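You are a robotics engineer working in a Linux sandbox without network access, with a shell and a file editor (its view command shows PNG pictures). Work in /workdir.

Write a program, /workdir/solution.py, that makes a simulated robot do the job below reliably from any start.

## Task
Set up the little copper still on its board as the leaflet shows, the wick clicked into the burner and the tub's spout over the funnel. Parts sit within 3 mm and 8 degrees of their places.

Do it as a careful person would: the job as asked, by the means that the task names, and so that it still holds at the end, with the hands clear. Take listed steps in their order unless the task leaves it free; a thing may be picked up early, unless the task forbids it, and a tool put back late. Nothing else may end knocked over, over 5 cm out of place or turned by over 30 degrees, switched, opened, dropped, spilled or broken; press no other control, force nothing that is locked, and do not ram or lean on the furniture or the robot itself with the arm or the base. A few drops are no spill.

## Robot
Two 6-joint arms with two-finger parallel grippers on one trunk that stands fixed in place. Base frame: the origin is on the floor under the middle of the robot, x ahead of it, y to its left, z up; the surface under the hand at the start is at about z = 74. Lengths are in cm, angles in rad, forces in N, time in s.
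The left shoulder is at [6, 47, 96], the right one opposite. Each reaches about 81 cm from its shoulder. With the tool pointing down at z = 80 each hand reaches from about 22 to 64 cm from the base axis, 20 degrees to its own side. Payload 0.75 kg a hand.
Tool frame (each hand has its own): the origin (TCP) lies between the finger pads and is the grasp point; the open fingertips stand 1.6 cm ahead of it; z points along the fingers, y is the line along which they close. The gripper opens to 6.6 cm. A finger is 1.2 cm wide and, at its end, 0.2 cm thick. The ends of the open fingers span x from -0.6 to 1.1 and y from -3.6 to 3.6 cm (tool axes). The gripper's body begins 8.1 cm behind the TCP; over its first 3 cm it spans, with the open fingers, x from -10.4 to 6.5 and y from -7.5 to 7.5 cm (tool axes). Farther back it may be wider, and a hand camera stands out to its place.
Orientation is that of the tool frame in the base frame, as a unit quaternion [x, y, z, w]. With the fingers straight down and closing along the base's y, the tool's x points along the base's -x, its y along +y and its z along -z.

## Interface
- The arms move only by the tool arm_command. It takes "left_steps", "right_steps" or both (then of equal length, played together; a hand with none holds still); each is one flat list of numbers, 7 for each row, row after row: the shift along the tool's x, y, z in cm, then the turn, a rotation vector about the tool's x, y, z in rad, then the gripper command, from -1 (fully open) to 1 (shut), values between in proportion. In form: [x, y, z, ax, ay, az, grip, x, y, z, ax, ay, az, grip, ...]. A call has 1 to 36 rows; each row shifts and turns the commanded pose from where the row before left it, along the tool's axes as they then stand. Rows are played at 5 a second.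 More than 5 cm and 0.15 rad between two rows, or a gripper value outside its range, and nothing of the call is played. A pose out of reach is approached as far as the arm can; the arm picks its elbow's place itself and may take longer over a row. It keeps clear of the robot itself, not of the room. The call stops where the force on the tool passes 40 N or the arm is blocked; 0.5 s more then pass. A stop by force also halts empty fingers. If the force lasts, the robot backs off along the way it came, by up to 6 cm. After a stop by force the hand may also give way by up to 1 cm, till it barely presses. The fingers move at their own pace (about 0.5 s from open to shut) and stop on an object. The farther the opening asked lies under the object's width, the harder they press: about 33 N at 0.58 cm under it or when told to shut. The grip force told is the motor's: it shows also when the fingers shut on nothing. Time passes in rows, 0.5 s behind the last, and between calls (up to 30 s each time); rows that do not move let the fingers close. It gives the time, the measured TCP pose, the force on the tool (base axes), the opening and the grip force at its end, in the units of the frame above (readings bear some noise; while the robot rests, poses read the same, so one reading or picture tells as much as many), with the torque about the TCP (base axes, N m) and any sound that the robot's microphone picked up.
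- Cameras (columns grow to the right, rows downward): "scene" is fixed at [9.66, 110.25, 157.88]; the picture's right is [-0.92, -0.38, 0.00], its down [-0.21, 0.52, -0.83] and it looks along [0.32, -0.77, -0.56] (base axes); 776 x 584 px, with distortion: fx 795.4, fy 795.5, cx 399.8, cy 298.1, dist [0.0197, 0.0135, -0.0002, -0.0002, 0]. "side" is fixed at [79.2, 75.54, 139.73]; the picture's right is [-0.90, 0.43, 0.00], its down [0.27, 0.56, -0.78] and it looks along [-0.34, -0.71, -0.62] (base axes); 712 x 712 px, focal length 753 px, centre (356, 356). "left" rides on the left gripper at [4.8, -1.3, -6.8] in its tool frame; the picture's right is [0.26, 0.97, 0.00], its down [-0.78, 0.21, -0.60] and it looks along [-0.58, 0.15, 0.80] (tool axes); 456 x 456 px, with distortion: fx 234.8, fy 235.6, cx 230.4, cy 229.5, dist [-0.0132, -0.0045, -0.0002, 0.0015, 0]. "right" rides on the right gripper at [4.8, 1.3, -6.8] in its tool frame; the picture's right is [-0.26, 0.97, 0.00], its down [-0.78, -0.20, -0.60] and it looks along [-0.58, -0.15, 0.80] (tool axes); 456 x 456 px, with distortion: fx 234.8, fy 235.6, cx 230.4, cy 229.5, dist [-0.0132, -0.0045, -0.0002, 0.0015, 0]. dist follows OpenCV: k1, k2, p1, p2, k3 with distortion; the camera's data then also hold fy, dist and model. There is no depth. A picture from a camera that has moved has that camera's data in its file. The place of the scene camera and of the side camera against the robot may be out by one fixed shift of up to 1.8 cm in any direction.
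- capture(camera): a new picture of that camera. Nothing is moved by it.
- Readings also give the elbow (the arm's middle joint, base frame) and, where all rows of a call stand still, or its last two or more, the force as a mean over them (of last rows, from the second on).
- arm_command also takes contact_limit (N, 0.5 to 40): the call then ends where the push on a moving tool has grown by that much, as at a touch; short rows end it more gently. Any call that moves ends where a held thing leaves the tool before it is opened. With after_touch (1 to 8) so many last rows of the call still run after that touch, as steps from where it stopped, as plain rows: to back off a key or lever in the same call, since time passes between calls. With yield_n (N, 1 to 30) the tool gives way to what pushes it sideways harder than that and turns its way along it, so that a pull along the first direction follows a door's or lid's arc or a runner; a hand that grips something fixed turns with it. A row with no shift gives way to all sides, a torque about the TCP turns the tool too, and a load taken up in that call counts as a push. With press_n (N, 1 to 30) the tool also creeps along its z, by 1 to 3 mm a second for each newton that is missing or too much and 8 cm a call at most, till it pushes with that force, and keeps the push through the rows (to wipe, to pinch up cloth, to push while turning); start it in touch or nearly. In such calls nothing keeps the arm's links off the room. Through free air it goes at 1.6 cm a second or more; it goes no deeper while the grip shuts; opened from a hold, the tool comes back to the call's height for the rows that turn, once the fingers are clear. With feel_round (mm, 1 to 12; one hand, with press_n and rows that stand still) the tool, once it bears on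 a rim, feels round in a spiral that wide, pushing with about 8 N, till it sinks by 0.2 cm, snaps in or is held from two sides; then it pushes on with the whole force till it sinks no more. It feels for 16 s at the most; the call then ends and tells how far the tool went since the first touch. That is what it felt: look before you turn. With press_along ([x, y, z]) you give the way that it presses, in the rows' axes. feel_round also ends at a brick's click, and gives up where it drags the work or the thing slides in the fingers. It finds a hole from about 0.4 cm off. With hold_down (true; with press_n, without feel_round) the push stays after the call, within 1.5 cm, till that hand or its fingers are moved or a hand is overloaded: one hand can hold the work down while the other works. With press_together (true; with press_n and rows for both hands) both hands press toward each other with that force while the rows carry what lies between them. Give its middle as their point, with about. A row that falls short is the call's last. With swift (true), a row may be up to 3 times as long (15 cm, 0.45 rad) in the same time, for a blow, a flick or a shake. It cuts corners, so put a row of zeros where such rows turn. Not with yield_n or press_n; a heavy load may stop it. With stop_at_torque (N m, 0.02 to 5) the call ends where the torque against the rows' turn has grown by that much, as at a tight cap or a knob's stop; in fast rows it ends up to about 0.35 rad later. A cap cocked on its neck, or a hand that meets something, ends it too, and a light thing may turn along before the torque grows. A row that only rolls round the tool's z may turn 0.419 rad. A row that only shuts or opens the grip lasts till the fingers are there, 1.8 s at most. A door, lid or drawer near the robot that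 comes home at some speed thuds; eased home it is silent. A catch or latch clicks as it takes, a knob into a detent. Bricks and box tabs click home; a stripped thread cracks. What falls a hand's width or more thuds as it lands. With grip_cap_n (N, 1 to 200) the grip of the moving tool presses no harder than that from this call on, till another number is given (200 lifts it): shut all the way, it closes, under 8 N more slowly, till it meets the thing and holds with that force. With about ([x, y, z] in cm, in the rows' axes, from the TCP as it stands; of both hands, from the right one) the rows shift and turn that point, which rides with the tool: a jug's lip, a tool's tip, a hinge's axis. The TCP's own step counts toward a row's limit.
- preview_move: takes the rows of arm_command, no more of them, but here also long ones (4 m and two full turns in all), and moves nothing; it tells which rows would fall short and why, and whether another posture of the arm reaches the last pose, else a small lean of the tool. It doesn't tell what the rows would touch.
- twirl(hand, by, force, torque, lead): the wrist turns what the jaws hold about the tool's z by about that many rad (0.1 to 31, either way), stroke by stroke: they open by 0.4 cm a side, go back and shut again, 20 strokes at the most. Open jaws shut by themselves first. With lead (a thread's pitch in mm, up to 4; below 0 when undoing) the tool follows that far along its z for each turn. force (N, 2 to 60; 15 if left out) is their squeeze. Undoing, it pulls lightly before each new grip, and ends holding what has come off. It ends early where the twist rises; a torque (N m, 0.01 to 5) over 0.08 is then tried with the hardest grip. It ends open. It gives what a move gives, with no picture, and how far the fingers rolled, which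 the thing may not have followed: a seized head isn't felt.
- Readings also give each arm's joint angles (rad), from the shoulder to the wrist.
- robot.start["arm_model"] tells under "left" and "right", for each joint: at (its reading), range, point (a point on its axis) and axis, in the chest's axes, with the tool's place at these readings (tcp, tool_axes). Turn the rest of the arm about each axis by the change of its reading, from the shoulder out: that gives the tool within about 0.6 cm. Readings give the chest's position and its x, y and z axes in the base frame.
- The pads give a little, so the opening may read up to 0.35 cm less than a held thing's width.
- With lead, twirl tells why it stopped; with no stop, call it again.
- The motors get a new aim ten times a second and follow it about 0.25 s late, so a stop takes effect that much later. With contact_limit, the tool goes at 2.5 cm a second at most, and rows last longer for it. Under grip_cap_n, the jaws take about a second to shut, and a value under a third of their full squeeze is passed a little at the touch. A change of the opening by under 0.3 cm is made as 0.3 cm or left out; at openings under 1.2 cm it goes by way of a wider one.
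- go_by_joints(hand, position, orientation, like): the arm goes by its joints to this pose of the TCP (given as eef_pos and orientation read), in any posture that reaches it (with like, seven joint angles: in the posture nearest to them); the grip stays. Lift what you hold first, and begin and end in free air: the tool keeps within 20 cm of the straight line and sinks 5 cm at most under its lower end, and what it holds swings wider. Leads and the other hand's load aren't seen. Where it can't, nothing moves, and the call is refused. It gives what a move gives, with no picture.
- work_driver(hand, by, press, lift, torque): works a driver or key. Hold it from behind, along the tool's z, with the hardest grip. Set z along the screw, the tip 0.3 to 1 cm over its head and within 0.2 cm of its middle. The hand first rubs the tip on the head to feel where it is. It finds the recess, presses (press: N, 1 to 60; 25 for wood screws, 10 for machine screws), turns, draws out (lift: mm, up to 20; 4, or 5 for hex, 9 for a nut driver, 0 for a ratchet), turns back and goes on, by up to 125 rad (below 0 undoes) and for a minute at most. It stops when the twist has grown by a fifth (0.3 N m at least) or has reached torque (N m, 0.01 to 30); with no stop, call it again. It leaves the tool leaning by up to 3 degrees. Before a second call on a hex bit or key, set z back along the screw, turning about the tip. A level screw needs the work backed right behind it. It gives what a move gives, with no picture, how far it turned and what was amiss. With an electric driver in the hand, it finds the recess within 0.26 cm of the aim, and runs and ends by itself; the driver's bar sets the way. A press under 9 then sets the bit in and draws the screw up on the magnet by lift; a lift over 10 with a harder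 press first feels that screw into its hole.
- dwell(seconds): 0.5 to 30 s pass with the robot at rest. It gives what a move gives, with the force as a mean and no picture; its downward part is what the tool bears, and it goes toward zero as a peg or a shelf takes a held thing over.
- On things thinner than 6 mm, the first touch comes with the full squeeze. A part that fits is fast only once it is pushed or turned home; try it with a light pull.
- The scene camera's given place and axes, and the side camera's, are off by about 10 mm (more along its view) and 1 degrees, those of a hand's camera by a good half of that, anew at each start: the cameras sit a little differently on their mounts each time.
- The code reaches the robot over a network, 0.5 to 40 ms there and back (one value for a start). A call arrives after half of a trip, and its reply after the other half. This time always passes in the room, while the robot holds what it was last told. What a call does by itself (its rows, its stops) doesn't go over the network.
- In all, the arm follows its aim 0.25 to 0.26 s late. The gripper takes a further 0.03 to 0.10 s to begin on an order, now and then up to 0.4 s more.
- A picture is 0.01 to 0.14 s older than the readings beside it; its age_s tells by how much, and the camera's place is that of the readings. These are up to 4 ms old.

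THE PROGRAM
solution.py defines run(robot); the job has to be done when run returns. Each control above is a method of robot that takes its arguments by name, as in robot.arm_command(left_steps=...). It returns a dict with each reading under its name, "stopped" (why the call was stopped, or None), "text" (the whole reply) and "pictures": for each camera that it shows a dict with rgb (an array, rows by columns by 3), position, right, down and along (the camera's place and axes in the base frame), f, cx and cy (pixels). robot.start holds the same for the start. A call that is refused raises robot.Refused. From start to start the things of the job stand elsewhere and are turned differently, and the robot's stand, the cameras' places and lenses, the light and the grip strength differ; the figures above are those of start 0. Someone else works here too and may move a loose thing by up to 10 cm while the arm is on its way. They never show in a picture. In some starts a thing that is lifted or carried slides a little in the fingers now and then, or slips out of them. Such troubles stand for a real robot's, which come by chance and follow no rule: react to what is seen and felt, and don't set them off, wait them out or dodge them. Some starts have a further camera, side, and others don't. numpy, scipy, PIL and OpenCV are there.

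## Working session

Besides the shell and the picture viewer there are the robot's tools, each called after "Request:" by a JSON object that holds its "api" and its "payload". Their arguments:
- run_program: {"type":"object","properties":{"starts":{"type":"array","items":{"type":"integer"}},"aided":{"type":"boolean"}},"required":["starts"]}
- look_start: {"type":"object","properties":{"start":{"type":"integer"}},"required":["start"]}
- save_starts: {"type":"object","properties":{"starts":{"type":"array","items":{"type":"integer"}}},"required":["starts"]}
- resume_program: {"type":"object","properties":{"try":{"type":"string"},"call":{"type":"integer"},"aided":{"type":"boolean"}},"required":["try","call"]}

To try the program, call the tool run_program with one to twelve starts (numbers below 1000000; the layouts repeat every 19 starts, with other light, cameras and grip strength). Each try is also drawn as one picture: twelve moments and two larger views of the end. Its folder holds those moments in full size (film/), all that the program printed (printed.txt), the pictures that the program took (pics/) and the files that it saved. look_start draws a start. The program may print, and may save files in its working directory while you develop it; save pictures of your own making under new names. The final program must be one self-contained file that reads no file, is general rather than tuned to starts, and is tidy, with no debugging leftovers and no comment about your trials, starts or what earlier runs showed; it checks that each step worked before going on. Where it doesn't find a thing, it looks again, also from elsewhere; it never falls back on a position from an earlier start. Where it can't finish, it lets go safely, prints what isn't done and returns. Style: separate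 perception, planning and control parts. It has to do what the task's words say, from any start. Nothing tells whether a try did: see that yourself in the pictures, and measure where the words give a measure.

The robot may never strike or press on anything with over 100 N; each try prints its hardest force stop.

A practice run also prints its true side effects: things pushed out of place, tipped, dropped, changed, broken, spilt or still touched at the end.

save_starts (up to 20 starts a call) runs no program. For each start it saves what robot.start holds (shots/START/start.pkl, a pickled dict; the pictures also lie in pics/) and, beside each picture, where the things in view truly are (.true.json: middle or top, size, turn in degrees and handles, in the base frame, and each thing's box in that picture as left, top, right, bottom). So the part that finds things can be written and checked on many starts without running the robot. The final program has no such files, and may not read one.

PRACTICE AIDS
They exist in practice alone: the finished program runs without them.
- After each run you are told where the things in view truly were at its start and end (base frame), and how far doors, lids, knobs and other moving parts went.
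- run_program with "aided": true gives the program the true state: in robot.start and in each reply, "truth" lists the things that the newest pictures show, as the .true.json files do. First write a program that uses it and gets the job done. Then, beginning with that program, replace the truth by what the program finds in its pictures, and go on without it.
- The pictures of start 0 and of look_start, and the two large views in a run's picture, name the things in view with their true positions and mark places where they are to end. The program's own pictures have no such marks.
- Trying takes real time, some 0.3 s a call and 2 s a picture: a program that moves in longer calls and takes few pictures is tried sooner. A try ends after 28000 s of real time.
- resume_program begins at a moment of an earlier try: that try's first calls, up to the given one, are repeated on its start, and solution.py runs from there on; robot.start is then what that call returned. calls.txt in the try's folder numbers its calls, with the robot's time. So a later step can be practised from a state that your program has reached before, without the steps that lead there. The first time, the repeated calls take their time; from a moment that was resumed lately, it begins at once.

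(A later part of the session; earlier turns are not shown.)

```bash
cd /workdir && cat src/l_skills.py
```

```text
# =====================================================================================
# Control: taking a part, setting it down and pressing the wick home
# =====================================================================================


class Handler:
    SETTLED = (0.07, 0.07, 0.02, 0.004, 0.004, 0.03)
    ON_TABLE = (0.3, 0.3, 0.02, 0.004, 0.004, 0.05)
    HIGH = 0.25
    RETRIES = [(0, 0, 0), (0.1, 0, 0), (-0.1, 0, 0), (0, 0.1, 0), (0, -0.1, 0)]

    def __init__(self, rig):
        self.rig, self.belief, self.holds = rig, rig.belief, {}

    def inch(self, side, step, tip=(0, 0, 0), tolerance=0.045):
        with self.rig.moving(side) as arm:
            arm.inch(step, tip, tolerance)

    def slide(self, side, shift):
        with self.rig.moving(side) as arm:
            arm.slide(shift)

    def draw_back(self, side, way=UP):
        self.rig.glide(side, shifted(self.belief.pose(side), HOVER * way), 0.12)

    def set_opening(self, side, opening, force=200.0):
        with self.rig.moving(side) as arm:
            arm.set_opening(opening, force)
        self.belief.loosen((side, "slack"), Belief.SLACK)

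    def confirm(self, sides, name, must_show=True):
        """Looks whether a thing, and what it rests on, are where they are believed to be."""
        scores = self.rig.look(sides, [name, self.belief.root(name)])
        shown = [scores[link] for link in self.belief.chain(name) if link in scores]
        if max(shown, default=not must_show) < SURE:
            self.rig.doubted.add(self.belief.root(name))
        if self.belief.root(name) in self.rig.doubted or scores.get(name, 1) < 0.5:
            raise Trouble(f"the {name} is not where it was believed to be")

    def approach(self, column):
        """Brings the open fingers to about a centimetre over their hold, looking all the way."""
        rig, belief, side, site = self.rig, self.belief, column.side, column.site
        rig.travel(side, column.postures(belief), site.hold.approach_opening)
        for height in ((site.rise + HOVER) / 2, HOVER):
            self.confirm([side], site.name, must_show=False)
            if np.linalg.norm(belief.pose(site.name)[:3, 3] - site.place[:3, 3]) > 1.5:
                raise Trouble(f"the {site.name} has moved")
            rig.glide(side, site.before(column.tool_now(belief), height))
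        self.confirm([side], site.name)
        for attempt in range(3):
            step = difference(site.before(column.tool_now(belief), 1.2 - 0.2 * attempt), belief.pose(side))
            if attempt == 0 or np.linalg.norm(step[:2]) > 0.1:
                self.inch(side, step * np.repeat([1, attempt == 0], 3), tolerance=0.08)
                self.confirm([side], site.name)

    def pick(self, column):
        rig, belief, side, name, hold = self.rig, self.belief, column.side, column.site.name, column.site.hold
        if not upright(belief.pose(name)):
            jolt(belief, name, 0.2)
        self.approach(column)
        for _ in range(3):
            gap = (belief.pose(side) - column.tool_now(belief))[:3, 3] @ column.site.way
            if gap > 0.08:
                self.slide(side, -gap * column.site.way)
                rig.look([side], [name])
        self.set_opening(side, 0, hold.force)
        if not -0.45 < rig.arms[side].width - hold.width < 0.3:
            self.set_opening(side, hold.approach_opening)
            rig.doubted.add(name)
            raise Trouble(f"the fingers did not close on the {name} as they should")
        self.holds[side] = hold
        belief.hand_over(name, side)
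        jolt(belief, name, 0.1)
        self.draw_back(side)
        self.check_hold(name, [side], 0.1)
        rig.rise(side, column.site.rise - HOVER)

    def press_wick(self):
        """Pushes on the wick's collar with the fingertips; tells whether it clicked."""
        column = plan_press(self.belief)
        self.approach(column)
        self.set_opening(column.side, WICK_ASTRIDE.width)
        with self.rig.moving(column.side) as arm:
            clicked = arm.press_until_click()
        self.belief.loosen((column.side, "slack"), Belief.SLACK)
        for name in self.belief.chain("wick"):
            jolt(self.belief, name, 0.05)
        return clicked

    def check_hold(self, name, sides, size):
        """Measures how a part lies in the hand, where it may have slid by about size."""
        belief, side = self.belief, self.belief.parent[name]
        hold = self.holds[side]
        for size in (size, 0.25) if self.rig.arms[side].width > hold.width - 0.6 else ():
            jolt(belief, name, size)
            scores = self.rig.look(sides, [name])
            pads = apply(inverse(belief.value[name]), grid([0.19], (-hold.width / 2, hold.width / 2), [1.3]))
            seen = scores.get(name, 0) >= SURE and (name != "tub" or scores.get("spout", 1) > 0.6)
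            if seen and distance_to(SHAPES[name], pads).max() < 0.4:
                return
        raise Trouble(f"the {name} has slipped")

    def recover(self, side):
        """Lifts a hand clear after a trouble; a part that it no longer holds properly is given up."""
        rig, name = self.rig, self.rig.held(side)
        if name:
            try:
                self.check_hold(name, [side], 0.25)
            except Trouble:
                self.give_up(name)
        if not rig.held(side) and rig.arms[side].grip == 1:
            self.set_opening(side, rig.arms[side].width + 1.2)
        rig.rise(side)

    def give_up(self, name):
        """Lowers a part that may still be in the fingers onto a free place by touch, and counts it as lost."""
        rig, belief, side = self.rig, self.belief, self.belief.parent[name]
        hold = self.holds[side]
        if rig.arms[side].width > (hold.wall / 3 or hold.radius - 0.3):
            with suppress(Trouble):
                column = plan_drop(belief, name, hold, plan_refuge(belief, name, hold))
                rig.travel(side, column.postures(belief))
                rig.glide(side, shifted(column.tool, 3 * UP))
            gap = apply(belief.pose(name), part_points(name))[:, 2].min() - TABLE
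            with suppress(Trouble), rig.moving(side) as arm:
                arm.slide(-(gap + 0.3) * UP, contact_limit=8)
        belief.add_thing(name, belief.pose(name), np.ones(6))
        rig.doubted.add(name)

    def place(self, name, seat):
        rig, belief, side = self.rig, self.belief, self.belief.parent[name]
        column = plan_drop(belief, name, self.holds[side], seat)
        postures, sides = column.postures(belief), [side]
        rig.travel(side, postures)
        mouth = seat_pose(belief, seat)[:3, 3] + seat.depth * UP
        if seat.base and rig.take_view(other_side(side), mouth, [name, seat.base], busy=postures,
                                       across=column.tool[:3, 2] - column.tool[:3, 0]):
            sides.insert(0, other_side(side))
        if seat.base:
            self.confirm(sides, seat.base)
        self.check_hold(name, sides, 0.1)
        pull = pull_to_plan(belief, name) if seat is SEATS[name] else np.zeros(3)
        for bias in (pull, *np.array(self.RETRIES)):
            if self.insert(name, seat, sides, bias):
                return self.release(name, seat, sides, column.site)
        raise Trouble(f"the {name} does not go into its place")

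    def lacking(self, name, seat, goal):
        """The shift that would bring a held part to an offset from its seat."""
        return seat_error(self.belief, name, seat)[:3] + goal

    def steer(self, name, seat, sides, goal, turn=False):
        """Brings a held part to an offset from its seat, through free air, and looks."""
        belief, side = self.belief, self.belief.parent[name]
        step = seat_error(belief, name, seat) + np.r_[goal, 0, 0, 0]
        step[3:] *= turn and np.linalg.norm(step[3:]) > (0.008 if name == "pipe" else 0.015)
        tool = nudged(belief.pose(name), step) @ inverse(belief.value[name])
        if goal[2] > seat.depth + 2:
            self.rig.glide(side, tool)
        else:
            move = difference(tool, belief.pose(side)) * np.repeat([1, step[3:].any()], 3)
            self.inch(side, move, belief.value[name][:3, 3], 0.1 if turn else 0.045)
        jolt(belief, name, 0.02)
        self.rig.look(sides, [name])

    def lower(self, name, seat, sides, goal, caught=False):
        """Lowers a held part toward an offset from its seat, where it may touch, and looks.

        A part that has caught on a rim is led a little past the middle, to make up for the joints' friction.
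        """
        belief, side = self.belief, self.belief.parent[name]
        shift = self.lacking(name, seat, goal)
        if caught:
            shift = np.r_[shift[:2] + min(np.linalg.norm(shift[:2]), 0.08) * unit(shift[:2]), 0.6 * shift[2]]
        self.slide(side, shift if caught or np.linalg.norm(shift[:2]) > 0.12 else shift * UP)
        jolt(belief, name, 0.06)
        belief.loosen((side, "slack"), 0.5 * Belief.SLACK)
        for support in belief.chain(seat.base):
            jolt(belief, support, 0.02)
        self.rig.look(sides, [name])

    def insert(self, name, seat, sides, bias):
        """Lines a part up over its seat and lowers it; tells whether it went in."""
        self.steer(name, seat, sides, bias + (seat.depth + HOVER) * UP, turn=True)
        self.steer(name, seat, sides, bias + (seat.depth + 1.3) * UP, turn=True)
        for tolerance in (0.055, 0.06, 0.065, 0.07, 0.08):
            gap = -self.lacking(name, seat, 0)[2] - seat.depth
            self.steer(name, seat, sides, bias + (seat.depth + (min(gap, 0.8) if gap > 0.45 else 0.8)) * UP)
            if np.linalg.norm(self.lacking(name, seat, bias)[:2]) < (tolerance if seat.base else 0.3):
                break
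        if seat.base is None:
            return self.touch_down(name, seat, sides)
        end = seat.early or -0.15
        for height in [*np.arange(seat.depth - 0.5, end + 0.4, -1.5), end]:
            for attempt in range(3):
                self.lower(name, seat, sides, bias + height * UP, caught=attempt > 0)
                if -self.lacking(name, seat, 0)[2] < max(height, 0) + self.HIGH:
                    break
            else:
                return False
        return True

    def touch_down(self, name, seat, sides):
        """Lowers a part onto the table until it sinks no more."""
        self.lower(name, seat, sides, -0.15 * UP)
        for _ in range(5):
            height = -self.lacking(name, seat, 0)[2]
            self.lower(name, seat, sides, (height - 0.35) * UP)
            if height + self.lacking(name, seat, 0)[2] < 0.12:
                return height < 0.8
        return False

    def release(self, name, seat, sides, site):
        belief, side = self.belief, self.belief.parent[name]
        belief.hand_over(name, seat.base)
        self.set_opening(side, self.holds[side].release_opening)
        belief.shake(name, (0.1, 0.1, 0.1 + seat.early / 2, 0.025, 0.025, 0.025))
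        self.rig.look(sides, [name])
        self.draw_back(side, site.way)
        jolt(belief, name, 0.05)
        self.confirm(sides, name)
        self.rig.rise(side, site.rise - HOVER)
        self.settle(name, seat)

    def settle(self, name, seat):
        """Checks that a part sits on its seat, and tells the belief that it rests there."""
        belief, error = self.belief, seat_error(self.belief, name, seat) * (0, 0, not seat.early, 1, 1, 0)
        if not (sits_on(belief, name, seat) if seat.base else np.linalg.norm(error * (1, 1, 1, 3, 3, 3)) < 0.8):
            belief.hand_over(name, None)
            raise Trouble(f"the {name} does not sit in its place")
        belief.add_thing(name, nudged(belief.pose(name), error), self.SETTLED if seat.base else self.ON_TABLE, seat.base)
```

```bash
cd /workdir && cat src/j_arm.py src/k_rig.py
```

```text
# =====================================================================================
# Control: driving the soft joints
# =====================================================================================


def grip_for(opening):
    return float(np.clip(1 - 2 * opening / OPEN, -1, 1))


class Arm:
    """Plays moves as rows of arm_command, leading each joint by the lag that its friction causes."""

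    ROW_SHIFT, ROW_TURN = 4.6, 0.14
    BAND = np.array([2.5, 20, 8, 3, 3, 3]) * 1e-3
    BACK_OFF = np.array([14, 0, 28, 0, 0, 0]) * 1e-3

    def __init__(self, robot, side):
        self.robot, self.side, self.linkage = robot, side, Linkage.nominal(side)
        self.grip, self.way, self.aim_known = -1.0, np.zeros(6), False
        self.sag, self.bias = np.array([0, -10, 0, 0, 0, 0]) * 1e-3, np.zeros(3)
        self.take(robot.start)
        self.aim = self.linkage.tool(self.joints - self.lag(self.joints, 0))

    def take(self, reply):
        self.reply = reply
        rough = self.linkage.tool(np.array(reply[self.side + "_joint angles"])[[0, 1, 3, 4, 5, 6]])
        self.joints = self.linkage.solve(pose(reply[self.side + "_eef_pos"] + self.bias, rough[:3, :3]))
        self.width = reply[self.side + "_gripper_width"]

    def refine(self, tool):
        """Takes the finer tool pose that a picture's data give; later readings are shifted to agree with it."""
        self.joints, self.bias = self.linkage.solve(tool), tool[:3, 3] - self.reply[self.side + "_eef_pos"]

    @property
    def tool(self):
        return self.linkage.tool(self.joints)

    @property
    def aim_joints(self):
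        return self.linkage.solve(self.aim)

    def lag(self, joints, way):
        """How far from its aim each joint comes to rest, after moving this way."""
        stretch = 30 * (np.sin(joints[..., 1] + Linkage.BEND) + np.sin(joints[..., 1] + joints[..., 2]))
        return self.sag - way * self.BAND + np.multiply.outer(stretch, [0, 0.0007, 0, 0, 0, 0])

    def restate_aim(self):
        """Tells the robot its aim outright, since rows count from an aim that a stop may have changed."""
        self.aim_known = False
        with suppress(self.robot.Refused):
            self.take(self.robot.go_by_joints(hand=self.side, position=self.aim[:3, 3].tolist(),
                                              orientation=Rotation.from_matrix(self.aim[:3, :3]).as_quat().tolist(),
                                              like=np.insert(self.aim_joints, 2, 0).tolist()))
            self.aim_known = True

    def rows_through(self, aims):
        rows = []
        for aim in aims:
            step = inverse(self.aim) @ aim
            shift, turn = step[:3, 3].round(2), rot_log(step[:3, :3]).round(5)
            rows.append([*shift.tolist(), *turn.tolist(), self.grip])
            self.aim = self.aim @ pose(shift, rot_exp(turn))
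        return rows

    def rows_to(self, joints, pace=1.0):
        start = self.aim_joints
        for count in range(1, 400):
            aims = self.linkage.tool(np.linspace(start, joints, count + 1))
            steps = inverse(aims[:-1]) @ aims[1:]
            if max(np.linalg.norm(steps[:, :3, 3], axis=1).max() / self.ROW_SHIFT,
                   np.linalg.norm(rot_log(steps[:, :3, :3]), axis=1).max() / self.ROW_TURN) < pace:
                break
        return self.rows_through(aims[1:])

    def send(self, rows, **options):
        for first in range(0, len(rows), 36):
            steps = [number for row in rows[first:first + 36] for number in row]
            self.take(self.robot.arm_command(**{self.side + "_steps": steps}, **options))
            if self.reply["stopped"] or "out of reach" in self.reply["text"]:
                reason = self.reply["stopped"] or "out of reach"
                self.way = np.zeros(6)
                self.aim = self.linkage.tool(self.joints - self.lag(self.joints, 0))
                self.restate_aim()
                raise Trouble(f"the {self.side} arm stopped: {reason}")
        if not self.aim_known:
            self.restate_aim()

    def follow(self, path, pace=1.0):
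        """Moves the joints' readings along a path through free air."""
        path = np.array(path)
        steps = np.diff(np.r_[[self.joints], path], axis=0)
        ways = np.clip(steps / (0.25 * self.BAND), -1, 1)
        self.send([row for aim in path - self.lag(path, ways) for row in self.rows_to(aim, pace)])
        self.way = ways[-1]
        surprise = self.joints - self.aim_joints - self.lag(self.joints, self.way)
        self.sag = self.sag + np.abs(self.way) * [0.3, 0.7, 0.7, 0.2, 0.2, 0.2] * surprise

    def inch(self, step, tip=(0, 0, 0), tolerance=0.045):
        """A short, exact step of a point on the tool. The big joints always end going one way, so their lag cancels."""
        goal = nudged(self.tool, step)
        wrists = self.linkage.frames(np.array([self.joints - self.BACK_OFF, self.joints]))[4][:, :3, 3]
        back = wrists[0] - wrists[1]
        if step[3:].any() or step[2] > 0.15 or self.way[:3].min() < 1:
            self.follow(self.linkage.solve(shifted(goal, [0.5 * back + 0.8 * UP, 0 * UP])))
        for gain in (1, 0.8, 0.6, 0.6, 0.6):
            error = apply(goal, tip) - apply(self.tool, tip)
            if np.linalg.norm(error[:2]) < tolerance and error[2] > -0.15:
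                break
            aim = shifted(self.aim, np.r_[gain * error[:2], min(error[2], 0)])
            self.send(self.rows_through(shifted(aim, [back, back, 0 * UP])))

    def slide(self, shift, **options):
        """Goes on slowly without turning, as down into a hole. The first joint loses its lead, or it would creep on."""
        waist = self.linkage.sign * np.cross(UP, self.tool[:3, 3] - self.linkage.base[:3, 3])
        shift = shift - 0.5 * self.way[0] * self.BAND[0] * waist
        self.way[0] = 0
        count = int(np.linalg.norm(shift) / 0.35) + 1
        self.send(self.rows_through(shifted(self.aim, np.linspace(0, shift, count + 1)[1:])), **options)

    def press_until_click(self, most=33.0):
        """Pushes straight down, harder and harder, and lets off again; tells whether a click was heard."""
        aim, spot, clicked = self.aim, self.tool[:2, 3], False
        for _ in range(20):
            self.slide(np.r_[0.8 * (spot - self.tool[:2, 3]), -0.34])
            clicked = any(line.startswith("heard") and ("snap" in line or "click" in line)
                          for line in self.reply["text"].splitlines())
            if clicked or np.linalg.norm(self.reply[self.side + "_contact_force"]) > most:
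                break
        self.slide(aim[:3, 3] + UP - self.aim[:3, 3])
        self.way = np.zeros(6)
        return clicked

    def set_opening(self, opening, force=200.0):
        self.grip = grip_for(opening)
        self.send([[0, 0, 0, 0, 0, 0, self.grip]], grip_cap_n=force)

# =====================================================================================
# Control: both arms with their cameras, moving about and looking
# =====================================================================================

ALIKE = ("thermometer", "sieve", "funnel")


class Rig:
    def __init__(self, robot):
        self.robot, self.belief, self.mounts = robot, Belief(), {}
        self.arms = {side: Arm(robot, side) for side in SIDES}
        self.doubted, self.searches = set(), -1
        for side, arm in self.arms.items():
            self.mounts[side] = inverse(arm.linkage.tool(arm.joints)) @ Picture(side, robot.start["pictures"][side]).told
            self.belief.add_arm(side, arm.joints, self.mounts[side])
            with self.moving(side):
                arm.restate_aim()

    @contextmanager
    def moving(self, side):
        """Lends out an arm, and tells the belief afterwards where it has got to."""
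        try:
            yield self.arms[side]
        finally:
            self.belief.move_arm(side, self.arms[side].joints, self.arms[side].width)

    def held(self, side):
        return next((name for name in self.belief.things() if self.belief.parent[name] == side), None)

    def picture(self, side):
        picture = Picture(side, self.robot.capture(camera=side)["pictures"][side])
        with self.moving(side) as arm:
            arm.refine(picture.told @ inverse(self.mounts[side]))
        picture.arms = {name: (arm.joints, arm.width) for name, arm in self.arms.items()}
        return picture

    def look(self, sides, watched):
        """Updates the belief from these cameras; returns each thing's best score."""
        scores = track(self.belief, [self.picture(side) for side in sides], watched)
        self.doubted = {name for name in self.doubted | set(scores)
                        if scores.get(name, 0) < (SURE if name in self.doubted else 0.5)}
        return scores

    def glide(self, side, tool, pace=0.5):
        """Moves the tool along a straight line, as far as the arm reaches."""
        linkage, start = self.belief.linkage(side), self.belief.pose(side)
        step = difference(tool, start)
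        path = linkage.solve(nudged(start, np.linspace(0, step, int(np.linalg.norm(step) / 2.5) + 2)[1:]))
        path = list(takewhile(lambda joints: linkage.room(joints, eased=True) > -0.03, path))
        if path:
            with self.moving(side) as arm:
                arm.follow(path, pace)

    def rise(self, side, least=0.0):
        """Lifts a hand, and what it holds, straight up out of the things around it."""
        space, tool, width = Space(self.belief, side), self.belief.pose(side), self.arms[side].width
        heights = max(least, CRUISE - space.lowest(self.belief.joints[side][None], width)[0]) + np.arange(10)
        spare = space.clearance(space.linkage.solve(shifted(tool, np.outer(heights, UP))), width)
        height = heights[np.argmax(spare >= min(0.4, spare.max()))]
        if height > 0.8:
            self.glide(side, shifted(tool, height * UP))

    def travel(self, side, postures, opening=None):
        """Goes to the first of these postures; the other arm makes way if it is near any of them."""
        other = other_side(side)
        self.rise(side)
        if Space(self.belief, side).crowded(postures, self.belief.joints[other]):
            self.park(other)
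        try:
            self._route(side, postures[0], opening)
        except NoWay:
            self.park(other)
            self._route(side, postures[0], opening)

    def _route(self, side, goal, opening):
        space = Space(self.belief, side, [self.belief.joints[other_side(side)]])
        with self.moving(side) as arm:
            path = space.route(arm.joints, goal, max(arm.width, opening or 0))
            if opening is not None:
                arm.grip = grip_for(opening)
            arm.follow(path, 0.7)

    def park(self, side):
        linkage = self.arms[side].linkage
        joints = linkage.solve(pose((30, -40 * linkage.sign, 103), tool_axes(0, 0.1)))
        if effort(joints, self.arms[side].joints) > 0.05:
            self.rise(side)
            self._route(side, joints, None)

    def take_view(self, side, target, subjects, **wishes):
        """Brings a free hand's camera to a view of a point; tells whether there is one."""
        busy = [self.belief.joints[other_side(side)], *wishes.pop("busy", [])]
        joints = None if self.held(side) else plan_view(self.belief, side, target, subjects, busy, **wishes)
        if joints is None:
            return False
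        try:
            self.rise(side)
            self._route(side, joints, OPEN)
        except NoWay:
            return False
        return True

    def new_survey(self):
        """Each search gets views of its own."""
        self.searches += 1
        return Survey(self.searches)

    def survey(self, plan, count=5):
        """Pictures of the table from above, by the free hands."""
        pictures = []
        for side in (side for side in SIDES if not self.held(side)):
            self.park(other_side(side))
            for _ in range(count):
                view = plan.next_view(self.belief, side)
                if view:
                    self.travel(side, view[0][None], view[1])
                    pictures.append(self.picture(side))
                    plan.note(self.belief, side)
        return pictures

    def vantages(self, name, distance):
        """Brings a camera to one side of a thing, then to another; yields the hand whose camera is there."""
        target, across, count = self.belief.pose(name)[:3, 3], None, 0
        sides = sorted(SIDES, key=lambda side: np.linalg.norm(Linkage.nominal(side).base[:3, 3] - target))
        for side in (sides[0], sides[0], sides[1], sides[1]):
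            if count < 2 and not self.held(side):
                self.park(other_side(side))
                if self.take_view(side, target, [name], across=across, distance=distance):
                    across, count = target - self.belief.pose((side, "camera"))[:3, 3], count + 1
                    yield side

    def still_there(self, name):
        """Whether a closer look shows a thing about where it is believed to be."""
        return any(self.look([side], [name]).get(name, 0) > 0.6 for side in self.vantages(name, 20))

    def search(self, pictures, names, **options):
        """Looks for things in earlier pictures; returns those that were not found."""
        found = find_things(self.belief, pictures, {name: likely_poses(self.belief, name) for name in names}, **options)
        for side, arm in self.arms.items():
            self.belief.move_arm(side, arm.joints, arm.width)
        self.doubted -= set(found)
        return [name for name in names if name not in found]

    def find_lost(self, names):
        """Finds those of these things again that are in doubt and stand on the table; returns them."""
        lost = [name for name in names if name in self.doubted and self.belief.parent.get(name) is None]
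        for name in lost:
            self.find_again(name)
        return lost

    def find_again(self, name):
        """Looks for a thing where it was last seen, then around there, then all over the table."""
        pictures, plan = [], self.new_survey()
        for distance in (16, 28) if name in self.belief.shape else ():
            pictures += [self.picture(side) for side in self.vantages(name, distance)]
            if pictures and not self.search(pictures, [name], tipped=True, nearby=True):
                return
        for _ in range(2):
            if not self.search(self.survey(plan, 4), [name], tipped=True):
                return
        raise Trouble(f"the {name} is not to be found")
```

```bash
cd /workdir && cat src/i_plans.py
```

```text
# =====================================================================================
# Planning: how to hold a part, where to set it down on the way, and from where to look
# =====================================================================================

HOVER = 2.5
PITCHES = np.multiply.outer([1, -1], [0.1, 10, 20, 28, 36, 44, 52, 60, 75, 90, 105, 120, 140, 160]).ravel() * DEG
TURNS = np.arange(0, 360, 10) * DEG
FAIR_COST = 6.5


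def seat_pose(belief, seat):
    """Where a seat is now; the tub's points along the board, and the pipe's lies between its two sockets."""
    place = belief.pose(seat.base) @ seat.place
    if seat is SEATS["tub"]:
        return pose(place[:3, 3], belief.pose("board")[:3, :3])
    if seat is SEATS["pipe"]:
        short, long = apply(belief.pose("helmet"), (0, 0, 2.51)), apply(belief.pose("coil"), (0, 0, 7.21))
        return pose((short + long) / 2, rot_z(heading(long - short)))
    return place


def misplacement(name, goal, place):
    """The shift and the turn that would bring a part to a goal; a round part may be turned anyhow about its axis."""
    if name in KEYED:
        return difference(goal, place)
    return np.r_[goal[:3, 3] - place[:3, 3], rot_log(rot_onto(goal[:3, 2], place[:3, 2]))]


def seat_error(belief, name, seat):
    return misplacement(name, seat_pose(belief, seat), belief.pose(name))


def sits_on(belief, name, seat):
    error = seat_error(belief, name, seat)
    return (np.linalg.norm(error[:2]) < 0.35 and -0.35 - seat.early < error[2] < 0.35
            and np.linalg.norm(error[3:]) < 6 * DEG)


def likely_poses(belief, name):
    """Where a lost thing may well be: in the holder, where it was last seen, or on its seat if it was lost there."""
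    poses = [belief.pose("holder") @ IN_HOLDER[name]] if name in IN_HOLDER else []
    if name in belief.shape:
        poses.append(belief.pose(name))
        if name in SEATS and np.linalg.norm(seat_error(belief, name, SEATS[name])[:2]) < 2:
            poses.append(seat_pose(belief, SEATS[name]))
    return poses


def foreseen(belief, name):
    """The belief as it will be when this part's turn has come."""
    belief = belief.branch()
    for earlier, seat in takewhile(lambda item: item[0] != name, SEATS.items()):
        belief.add_thing(earlier, seat_pose(belief, seat))
    return belief


def pull_to_plan(belief, name):
    """A small shift from a part's seat toward its place on the board, so that the seats' play does not add up."""
    offset = (seat_pose(foreseen(belief, name), SEATS[name]) - seat_pose(belief, SEATS[name]))[:3, 3] * (1, 1, 0)
    return unit(offset) * min(0.5 * np.linalg.norm(offset), 0.05)


class Site:
    """A pose of a part, and how well hands get at it there.

    depth is how far the part sits in its base, and rise is how far over the site a hand starts its way down.
    """

    def __init__(self, belief, name, place, depth=0.0, hold=None):
        self.name, self.place, self.belief, self.hold = name, place, belief.branch(), hold or HOLDS[name]
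        self.belief.add_thing(name, place)
        self.opening = self.hold.release_opening if depth else self.hold.approach_opening
        self.way = place[:3, 2] if self.hold.wall else UP
        self.rise = max(CRUISE - apply(place, part_points(name))[:, 2].min(), depth + HOVER + 1) + HOVER * (1 - self.way[2])

    def before(self, tools, distance):
        """Tool poses on the way to these: a hand comes from above, but gets at a wall along the part's axis."""
        return shifted(tools, min(distance, HOVER) * self.way + max(distance - HOVER, 0) * UP)

    def rate(self, side, tools, eased=False):
        """What each tool pose costs, and its joints; eased limits are for a part that is in the hand already."""
        space = Space(self.belief, side, skip=[self.name])
        levels = [space.linkage.solve(self.before(tools, distance)) for distance in (0, self.rise / 2, self.rise)]
        room = space.linkage.room(np.array(levels)).min(0)
        fair = ((space.linkage.room(np.array(levels), eased).min(0) > 0.03) & (np.abs(levels[0] - levels[2]).max(1) < 1.3)
                & (tools[:, 2, 2] < -0.3) & (np.abs(tools[:, 2, 1]) < 0.35 + 0.2 * eased))
        spare, least = np.where(fair, 1.0, -1.0), -0.1 * eased
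        checks = [(space, joints) for joints in levels]
        if not upright(self.place) and not eased:
            checks += [(Space(self.belief, side), space.linkage.solve(self.before(tools, gap))) for gap in (1.2, 2.5, 4.5)]
        for space, joints in checks:
            free = spare > least
            if free.any():
                spare[free] = np.minimum(spare[free], space.clearance(joints[free], self.opening))
        lean = np.arctan2(-tools[:, 2, 0], -tools[:, 2, 2])
        stretch = np.maximum(1.15 - np.minimum(levels[0][:, 2], levels[2][:, 2]), 0)
        cost = (6 * np.maximum(0.45 - spare, 0) + 12 * np.maximum(0.28 - room, 0) + (1 + 3 * (self.name in KEYED)) * stretch
                + 8 * np.abs(tools[:, 2, 1]) + 0.15 * (levels[0][:, 3] ** 2 + levels[0][:, 5] ** 2)
                + ((lean - self.hold.lean) / 0.6) ** 2)
        return np.where(spare > least, cost, np.inf), levels[0]

    @cached_property
    def grips(self):
        """Tool poses by pitch, wall and bearing; then their costs and their joints, for each hand."""
        tools = self.place @ part_grips(self.hold)
        costs, joints = zip(*[self.rate(side, tools.reshape(-1, 4, 4)) for side in SIDES])
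        costs = np.reshape(costs, (2, *tools.shape[:3])) + grip_costs(self.name, self.hold)
        for failed in self.belief.failed_grips.get(self.name, ()):
            costs += 0.8 * (np.linalg.norm((tools - failed)[..., :3, :] * (1, 1, 1, 0.1), axis=(-1, -2)) < 0.6)
        return tools, costs, np.reshape(joints, (*costs.shape, 6))

    @property
    def least_cost(self):
        return self.grips[1].min()

    @property
    def best_side(self):
        return SIDES[self.grips[1].reshape(2, -1).min(1).argmin()]


@dataclass
class Column:
    """A hand's way down to a tool pose at which it holds a part at a site."""
    side: str
    tool: np.ndarray
    site: Site

    def postures(self, belief):
        """From the top to the bottom."""
        tools = [self.site.before(self.tool, share * self.site.rise) for share in (1, 0.5, 0)]
        return belief.linkage(self.side).solve(np.array(tools))

    def tool_now(self, belief):
        """The tool pose for the same hold on the part as it is now believed to be."""
        name, planned = self.site.name, self.site.place
        return nudged(planned, misplacement(name, belief.pose(name), planned)) @ inverse(planned) @ self.tool


def seat_site(belief, name, seat, hold=None):
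    return Site(belief, name, shifted(seat_pose(belief, seat), seat.early * UP), seat.depth, hold)


@cache
def part_grips(hold):
    """Tool poses in a part's frame: by pitch, by skew or by the wall that is taken, and by bearing."""
    pitch, wall, skew, bearing = grid(PITCHES, (-1, 1) if hold.wall else (0,), hold.skews, TURNS).T
    axes = rot_z(bearing) @ rot_about(0, skew) @ tool_axes(0, pitch)
    height = hold.tip + hold.reach * np.abs(np.cos(pitch)) + 0.5 * np.abs(np.sin(pitch))
    contact = (hold.x, 0, 0) + np.outer(height, UP) + hold.radius * wall[:, None] * axes[..., 1]
    return pose(contact - axes @ (0.19, 0, 1.6 - hold.reach), axes).reshape(len(PITCHES), -1, len(TURNS), 4, 4)


@cache
def grip_costs(name, hold):
    """A skewed grip costs a little; one in which the hand does not keep clear of the part itself is ruled out."""
    grips = part_grips(hold)
    points, signs, pads = hand_points("left")
    points = apply(grips.reshape(-1, 4, 4), points + np.outer(signs, (0, hold.width / 2 + 0.3, 0)))
    near = np.linalg.norm(points, axis=-1) < 13
    gaps = np.full(near.shape, np.inf)
    gaps[near] = distance_to(SHAPES[name], points[near])
    skew = np.arcsin(np.clip(grips[..., 2, 1], -1, 1))
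    return np.where((gaps > pads).all(1).reshape(skew.shape), np.abs(np.sin(2 * skew)) + 0.5 * np.abs(skew), np.inf)


def best_transfer(start, goal):
    """The cost and the column of the cheapest grip that suits both sites; a round part may turn on the way."""
    (tools, first, joints), (_, second, later) = start.grips, goal.grips
    costs = first[..., None] + second[..., None, :] + 0.4 * effort(joints[..., None, :], later[..., None, :, :])
    if start.name in KEYED:
        costs = np.where(np.eye(len(TURNS), dtype=bool), costs, np.inf)
    side, *grip, _ = np.unravel_index(costs.argmin(), costs.shape)
    return costs.min(), Column(SIDES[side], tools[tuple(grip)], start)


def plan_press(belief):
    """The column down which the fingertips come onto the wick's collar, astride of its thin top."""
    site = Site(belief, "wick", belief.pose("wick"), hold=WICK_ASTRIDE)
    tools, costs, _ = site.grips
    if np.isinf(costs.min()):
        raise Trouble("no hand can press the wick")
    side, *grip = np.unravel_index(costs.argmin(), costs.shape)
    return Column(SIDES[side], tools[tuple(grip)], site)


def plan_drop(belief, name, hold, seat):
    """The column down which a held part goes onto a seat, as it lies in the hand now."""
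    side, site = belief.parent[name], seat_site(belief, name, seat, hold)
    if seat.base is None:
        site = Site(belief, name, shifted(site.place, 0.25 * UP), hold=hold)
    tools = site.place @ pose(rotation=rot_z(TURNS[:1] if name in KEYED else TURNS)) @ inverse(belief.value[name])
    costs, joints = site.rate(side, tools, eased=True)
    costs += 0.4 * effort(joints, belief.joints[side])
    if np.isinf(costs.min()):
        raise Trouble(f"the {name} cannot be set down there as it is held")
    return Column(side, tools[costs.argmin()], site)


def free_spots(beliefs, name, sides, count):
    """Bare places on the table, those first that lie handy for these arms."""
    taken = np.vstack([apply(belief.pose(other), part_points(other))[:, :2] for belief in beliefs
                       for other in belief.things() if other != name and belief.root(other) not in SIDES])
    spots = grid(np.arange(28.0, 66, 2), np.arange(-46.0, 56, 2))
    gap = cKDTree(taken).query(spots)[0] - np.linalg.norm(part_points(name)[:, :2], axis=1).max()
    spots, gap = spots[gap > 1], gap[gap > 1]
    cost = 0.7 * np.maximum(7 - gap, 0) + 0.02 * np.linalg.norm(spots - beliefs[0].pose(name)[:2, 3], axis=1)
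    for side in sides:
        cost += np.maximum(np.abs(np.linalg.norm(spots - Linkage.nominal(side).base[:2, 3], axis=1) - 42) - 7, 0) / 4
    return thinned(spots[np.argsort(cost)], 5)[:count]


def table_seats(beliefs, name, sides, attitude):
    """Free places on the table for a part that is tilted like this, turned every way about the upright."""
    turns = TURNS[:1] if upright(attitude) and name not in KEYED else TURNS[::4]
    rest = on_table(name, attitude[None, :3, :3])[0]
    return [Seat(None, pose((*spot, 0), rot_z(turn)) @ rest) for spot in free_spots(beliefs, name, sides, 8) for turn in turns]


def standing_seats(beliefs, name, sides):
    """Seats on which a part can wait upright."""
    if name == "pipe":
        return [seat for seat in PIPE_ASKEW if all(has_room(belief, name, seat) for belief in beliefs)]
    post = [THERMOMETER_POST] * (name == "thermometer" and not sits_on(beliefs[0], name, THERMOMETER_POST))
    return [] if name == "wick" else post + table_seats(beliefs, name, sides, pose())


def lying_seats(beliefs, name, sides):
    return table_seats(beliefs, name, sides, min(resting_poses(name), key=lambda rest: abs(rest[2, 2] - 0.2)))


def has_room(belief, name, seat):
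    points = apply(seat_pose(belief, seat), part_points(name))
    obstacles = Space(belief, "left", skip=[name, seat.base]).obstacles
    return points[:, 0].min() > 26 and spare_room(points[None], np.ones(len(points)), obstacles)[0] > 0


def plan_refuge(belief, name, hold):
    """A free place on which a held part can be set down: standing, lying, or else just as it hangs in the hand."""
    where = [belief], name, [belief.parent[name]]
    for seat in standing_seats(*where) + lying_seats(*where) + table_seats(*where, belief.pose(name)):
        with suppress(Trouble):
            plan_drop(belief, name, hold, seat)
            return seat
    raise Trouble(f"there is no place to set the {name} down")


@dataclass
class Move:
    """A part is taken at the foot of a column, and brought to a seat."""
    name: str
    column: Column
    seat: Seat


def present_site(belief, name):
    """Where a part is now; the wick is taken anyhow if its collar is hard to get at."""
    site = Site(belief, name, belief.pose(name))
    return Site(belief, name, site.place, hold=WICK_ANYHOW) if name == "wick" and site.least_cost > 3 else site


def best_stop(start, goals, seats, then, to_beat, suits=lambda site: True):
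    """The move to that one of the seats from which the part gets on to a goal most easily, if it beats a cost."""
    belief, name, move = start.belief, start.name, None
    for seat in seats if np.isfinite(start.least_cost) else ():
        later = seat_site(then, name, seat)
        second = min(best_transfer(later, goal)[0] for goal in goals)
        if 1 + second < to_beat:
            stop = seat_site(belief, name, seat, start.hold)
            first, column = best_transfer(start, stop)
            if 1 + first < to_beat and suits(stop):
                to_beat, move = 1 + max(first, second), Move(name, column, seat)
        if to_beat < FAIR_COST - 1:
            break
    return move


def plan_stopover(belief, then, name, to_beat, suits=lambda site: True):
    """A move to a place from which the part gets to its own seat more easily, once things stand as in then."""
    start, goal = present_site(belief, name), seat_site(then, name, SEATS[name])
    where = [belief, then], name, {start.best_side, goal.best_side}
    seats = standing_seats(*where) + ([] if start.place[2, 2] > 0.9 else lying_seats(*where))
    return best_stop(start, [goal], seats, then, to_beat, suits)


def plan_righting(belief, name):
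    """A move that gets a fallen part onto its foot, if need be aslant, or else lays it so that the next move can."""
    start = present_site(belief, name)
    where = [belief], name, [start.best_side]
    seats = standing_seats(*where)[:18]
    if name in ROCKS_UPRIGHT:
        seats += table_seats(*where, pose(rotation=rot_y(20 * DEG)))[:27]
    stands = [seat_site(belief, name, seat) for seat in seats]
    for seat, stand in zip(seats, stands):
        cost, column = best_transfer(start, stand)
        if cost < 2 * FAIR_COST:
            return Move(name, column, seat)
    return best_stop(start, stands, lying_seats(*where), belief, np.inf) if stands else None


def plan_unblocking(belief, name, others):
    """A move for one of the other parts that keeps the hands from this one."""
    def freed(belief):
        return present_site(belief, name).least_cost < 5

    for other in sorted(others, key=lambda other: np.linalg.norm(belief.pose(other) - belief.pose(name), axis=0)[3])[:3]:
        without = belief.branch()
        without.forget(other)
        if freed(without):
            move = plan_stopover(belief, foreseen(belief, other), other, np.inf, lambda site: freed(site.belief))
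            if move:
                return move
    return None


def plan_clearing(belief, names):
    """A move for one of these later parts, if the growing still would wall it in."""
    for name in names:
        place, then = belief.pose(name), foreseen(belief, name)
        if name not in ("pipe", "wick") and np.linalg.norm(place[:2, 3] - belief.pose("board")[:2, 3]) < 30:
            later = Site(then, name, place).least_cost
            if later > 3.5 and later > Site(belief, name, place).least_cost + 1.5:
                move = plan_stopover(belief, then, name, later + 2)
                if move:
                    return move
    return None


def plan_move(belief, todo):
    """The next move on the way to seating the first of these parts."""
    name, *later = todo
    move = plan_clearing(belief, later)
    if move:
        return move
    cost, column = best_transfer(Site(belief, name, belief.pose(name)), seat_site(belief, name, SEATS[name]))
    move = plan_stopover(belief, belief, name, cost) if cost > FAIR_COST else None
    if move is None and np.isinf(cost):
        move = None if upright(belief.pose(name)) else plan_righting(belief, name)
        move = move or plan_unblocking(belief, name, later)
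        if move is None:
            raise Trouble(f"no hand can bring the {name} to its place")
    return move or Move(name, column, SEATS[name])


def plan_view(belief, side, target, subjects, busy=(), across=None, distance=20.0):
    """Joints at which the hand's camera has a free, slanting view of a point, best at a right angle to across.

    busy lists the postures of the other arm that must stay free; in the last one it may hide the point.
    """
    dice, linkage, mount = np.random.default_rng(0), belief.linkage(side), belief.value[side, "camera"][:3, 3]
    bearing, pitch, aside, stretch = dice.uniform((-np.pi, -0.1, 0.15, 0.8), (np.pi, 0.9, 0.55, 1.7), (6000, 4)).T
    axes = tool_axes(bearing, pitch)
    sights = np.einsum("nij,nj->ni", axes, unit(np.c_[-np.sin(aside), np.full(6000, -mount[1] / 9), np.cos(aside)]))
    eyes = target - distance * stretch[:, None] * sights
    joints = linkage.solve(pose(eyes - axes @ mount, axes))
    room = linkage.room(joints)
    costs = (6 * (stretch - 0.9) ** 2 + ((np.arcsin(-sights[:, 2]) - 0.55) / 0.3) ** 2 + 8 * np.maximum(0.3 - room, 0)
             + 0.15 * (joints[:, 3] ** 2 + joints[:, 5] ** 2) + 0.5 * effort(joints, belief.joints[side]))
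    if across is not None:
        costs += 4 * np.cos(heading(sights) - heading(across)) ** 2
    costs[(room < 0.06) | (eyes[:, 2] < CRUISE + 3)] = np.inf
    space, seen = Space(belief, side, busy), belief.branch()
    if len(busy):
        seen.joints[other_side(side)] = busy[-1]
    solids = [(solid, place @ solid.place) for name, (shape, place) in seen.bodies().items()
              if name not in subjects and name[0] != side for solid in shape]
    points = target + grid(*[(-1.5, 0, 1.5)] * 2, (0, 1))
    best, chosen = np.inf, None
    for batch in np.argsort(costs)[:min(480, np.isfinite(costs).sum()) // 24 * 24].reshape(-1, 24):
        if costs[batch[0]] > best:
            break
        for index in batch[space.clearance(joints[batch], OPEN, floor=CRUISE - 1.5) > 0.8]:
            if costs[index] < best:
                offsets = points - eyes[index]
                hidden = cast(solids, eyes[index], unit(offsets))[0] < np.linalg.norm(offsets, axis=1) - 2.5
                best, chosen = min((best, chosen), (costs[index] + 10 * hidden.mean(), index), key=lambda pair: pair[0])
    return None if chosen is None else joints[chosen]


class Survey:
    """Chooses views from above, each of which shows as much as it can of what has not been seen well."""

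    SPOTS = grid(np.arange(26.0, 72, 2.5), np.arange(-47.0, 64, 2.5), [TABLE + 1.5])

    def __init__(self, seed=0):
        self.seen, self.dice = np.zeros(len(self.SPOTS)), np.random.default_rng(seed)

    def sight(self, belief, side):
        """How well the hand's camera sees each spot, from 0 to 1."""
        view = belief.pose((side, "camera"))
        local, rays = apply(inverse(view), self.SPOTS), self.SPOTS - view[:3, 3]
        ranges = np.linalg.norm(rays, axis=1)
        plain = (np.abs(local[:, :2]) < 0.9 * local[:, 2:]).all(1) & (ranges < 60)
        solids = [(solid, place @ solid.place) for name, (shape, place) in belief.bodies().items()
                  if name != (side, "palm") for solid in shape]
        plain[plain] = cast(solids, view[:3, 3], unit(rays[plain]))[0] > ranges[plain]
        wide = cv2.blur(plain.reshape(len(np.unique(self.SPOTS[:, 0])), -1).astype(float), (3, 3)).ravel()
        return wide ** 3 * np.minimum(40 / ranges, 1) ** 2

    def note(self, belief, side):
        self.seen += self.sight(belief, side)

    def next_view(self, belief, side):
        """The joints and the opening for the next picture, or None."""
        x, y, z, bearing, pitch = self.dice.uniform((32, 4, 100, -0.8, -0.3), (52, 56, 108, 0.8, 0.45), (150, 5)).T
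        space, trial = Space(belief, side, [belief.joints[other_side(side)]]), belief.branch()
        postures = space.linkage.solve(pose(np.c_[x, -space.linkage.sign * y, z], tool_axes(bearing, pitch)))
        postures = postures[(space.linkage.room(postures) > 0.05) & (space.clearance(postures, OPEN) > 1.5)][:60]

        def worth(view):
            trial.move_arm(side, *view)
            return self.sight(trial, side) @ np.exp(-1.5 * self.seen) * (1 - 0.1 * effort(view[0], belief.joints[side]))

        return max(zip(postures, self.dice.choice([1.0, 3.5, OPEN], len(postures))), key=worth, default=None)
```

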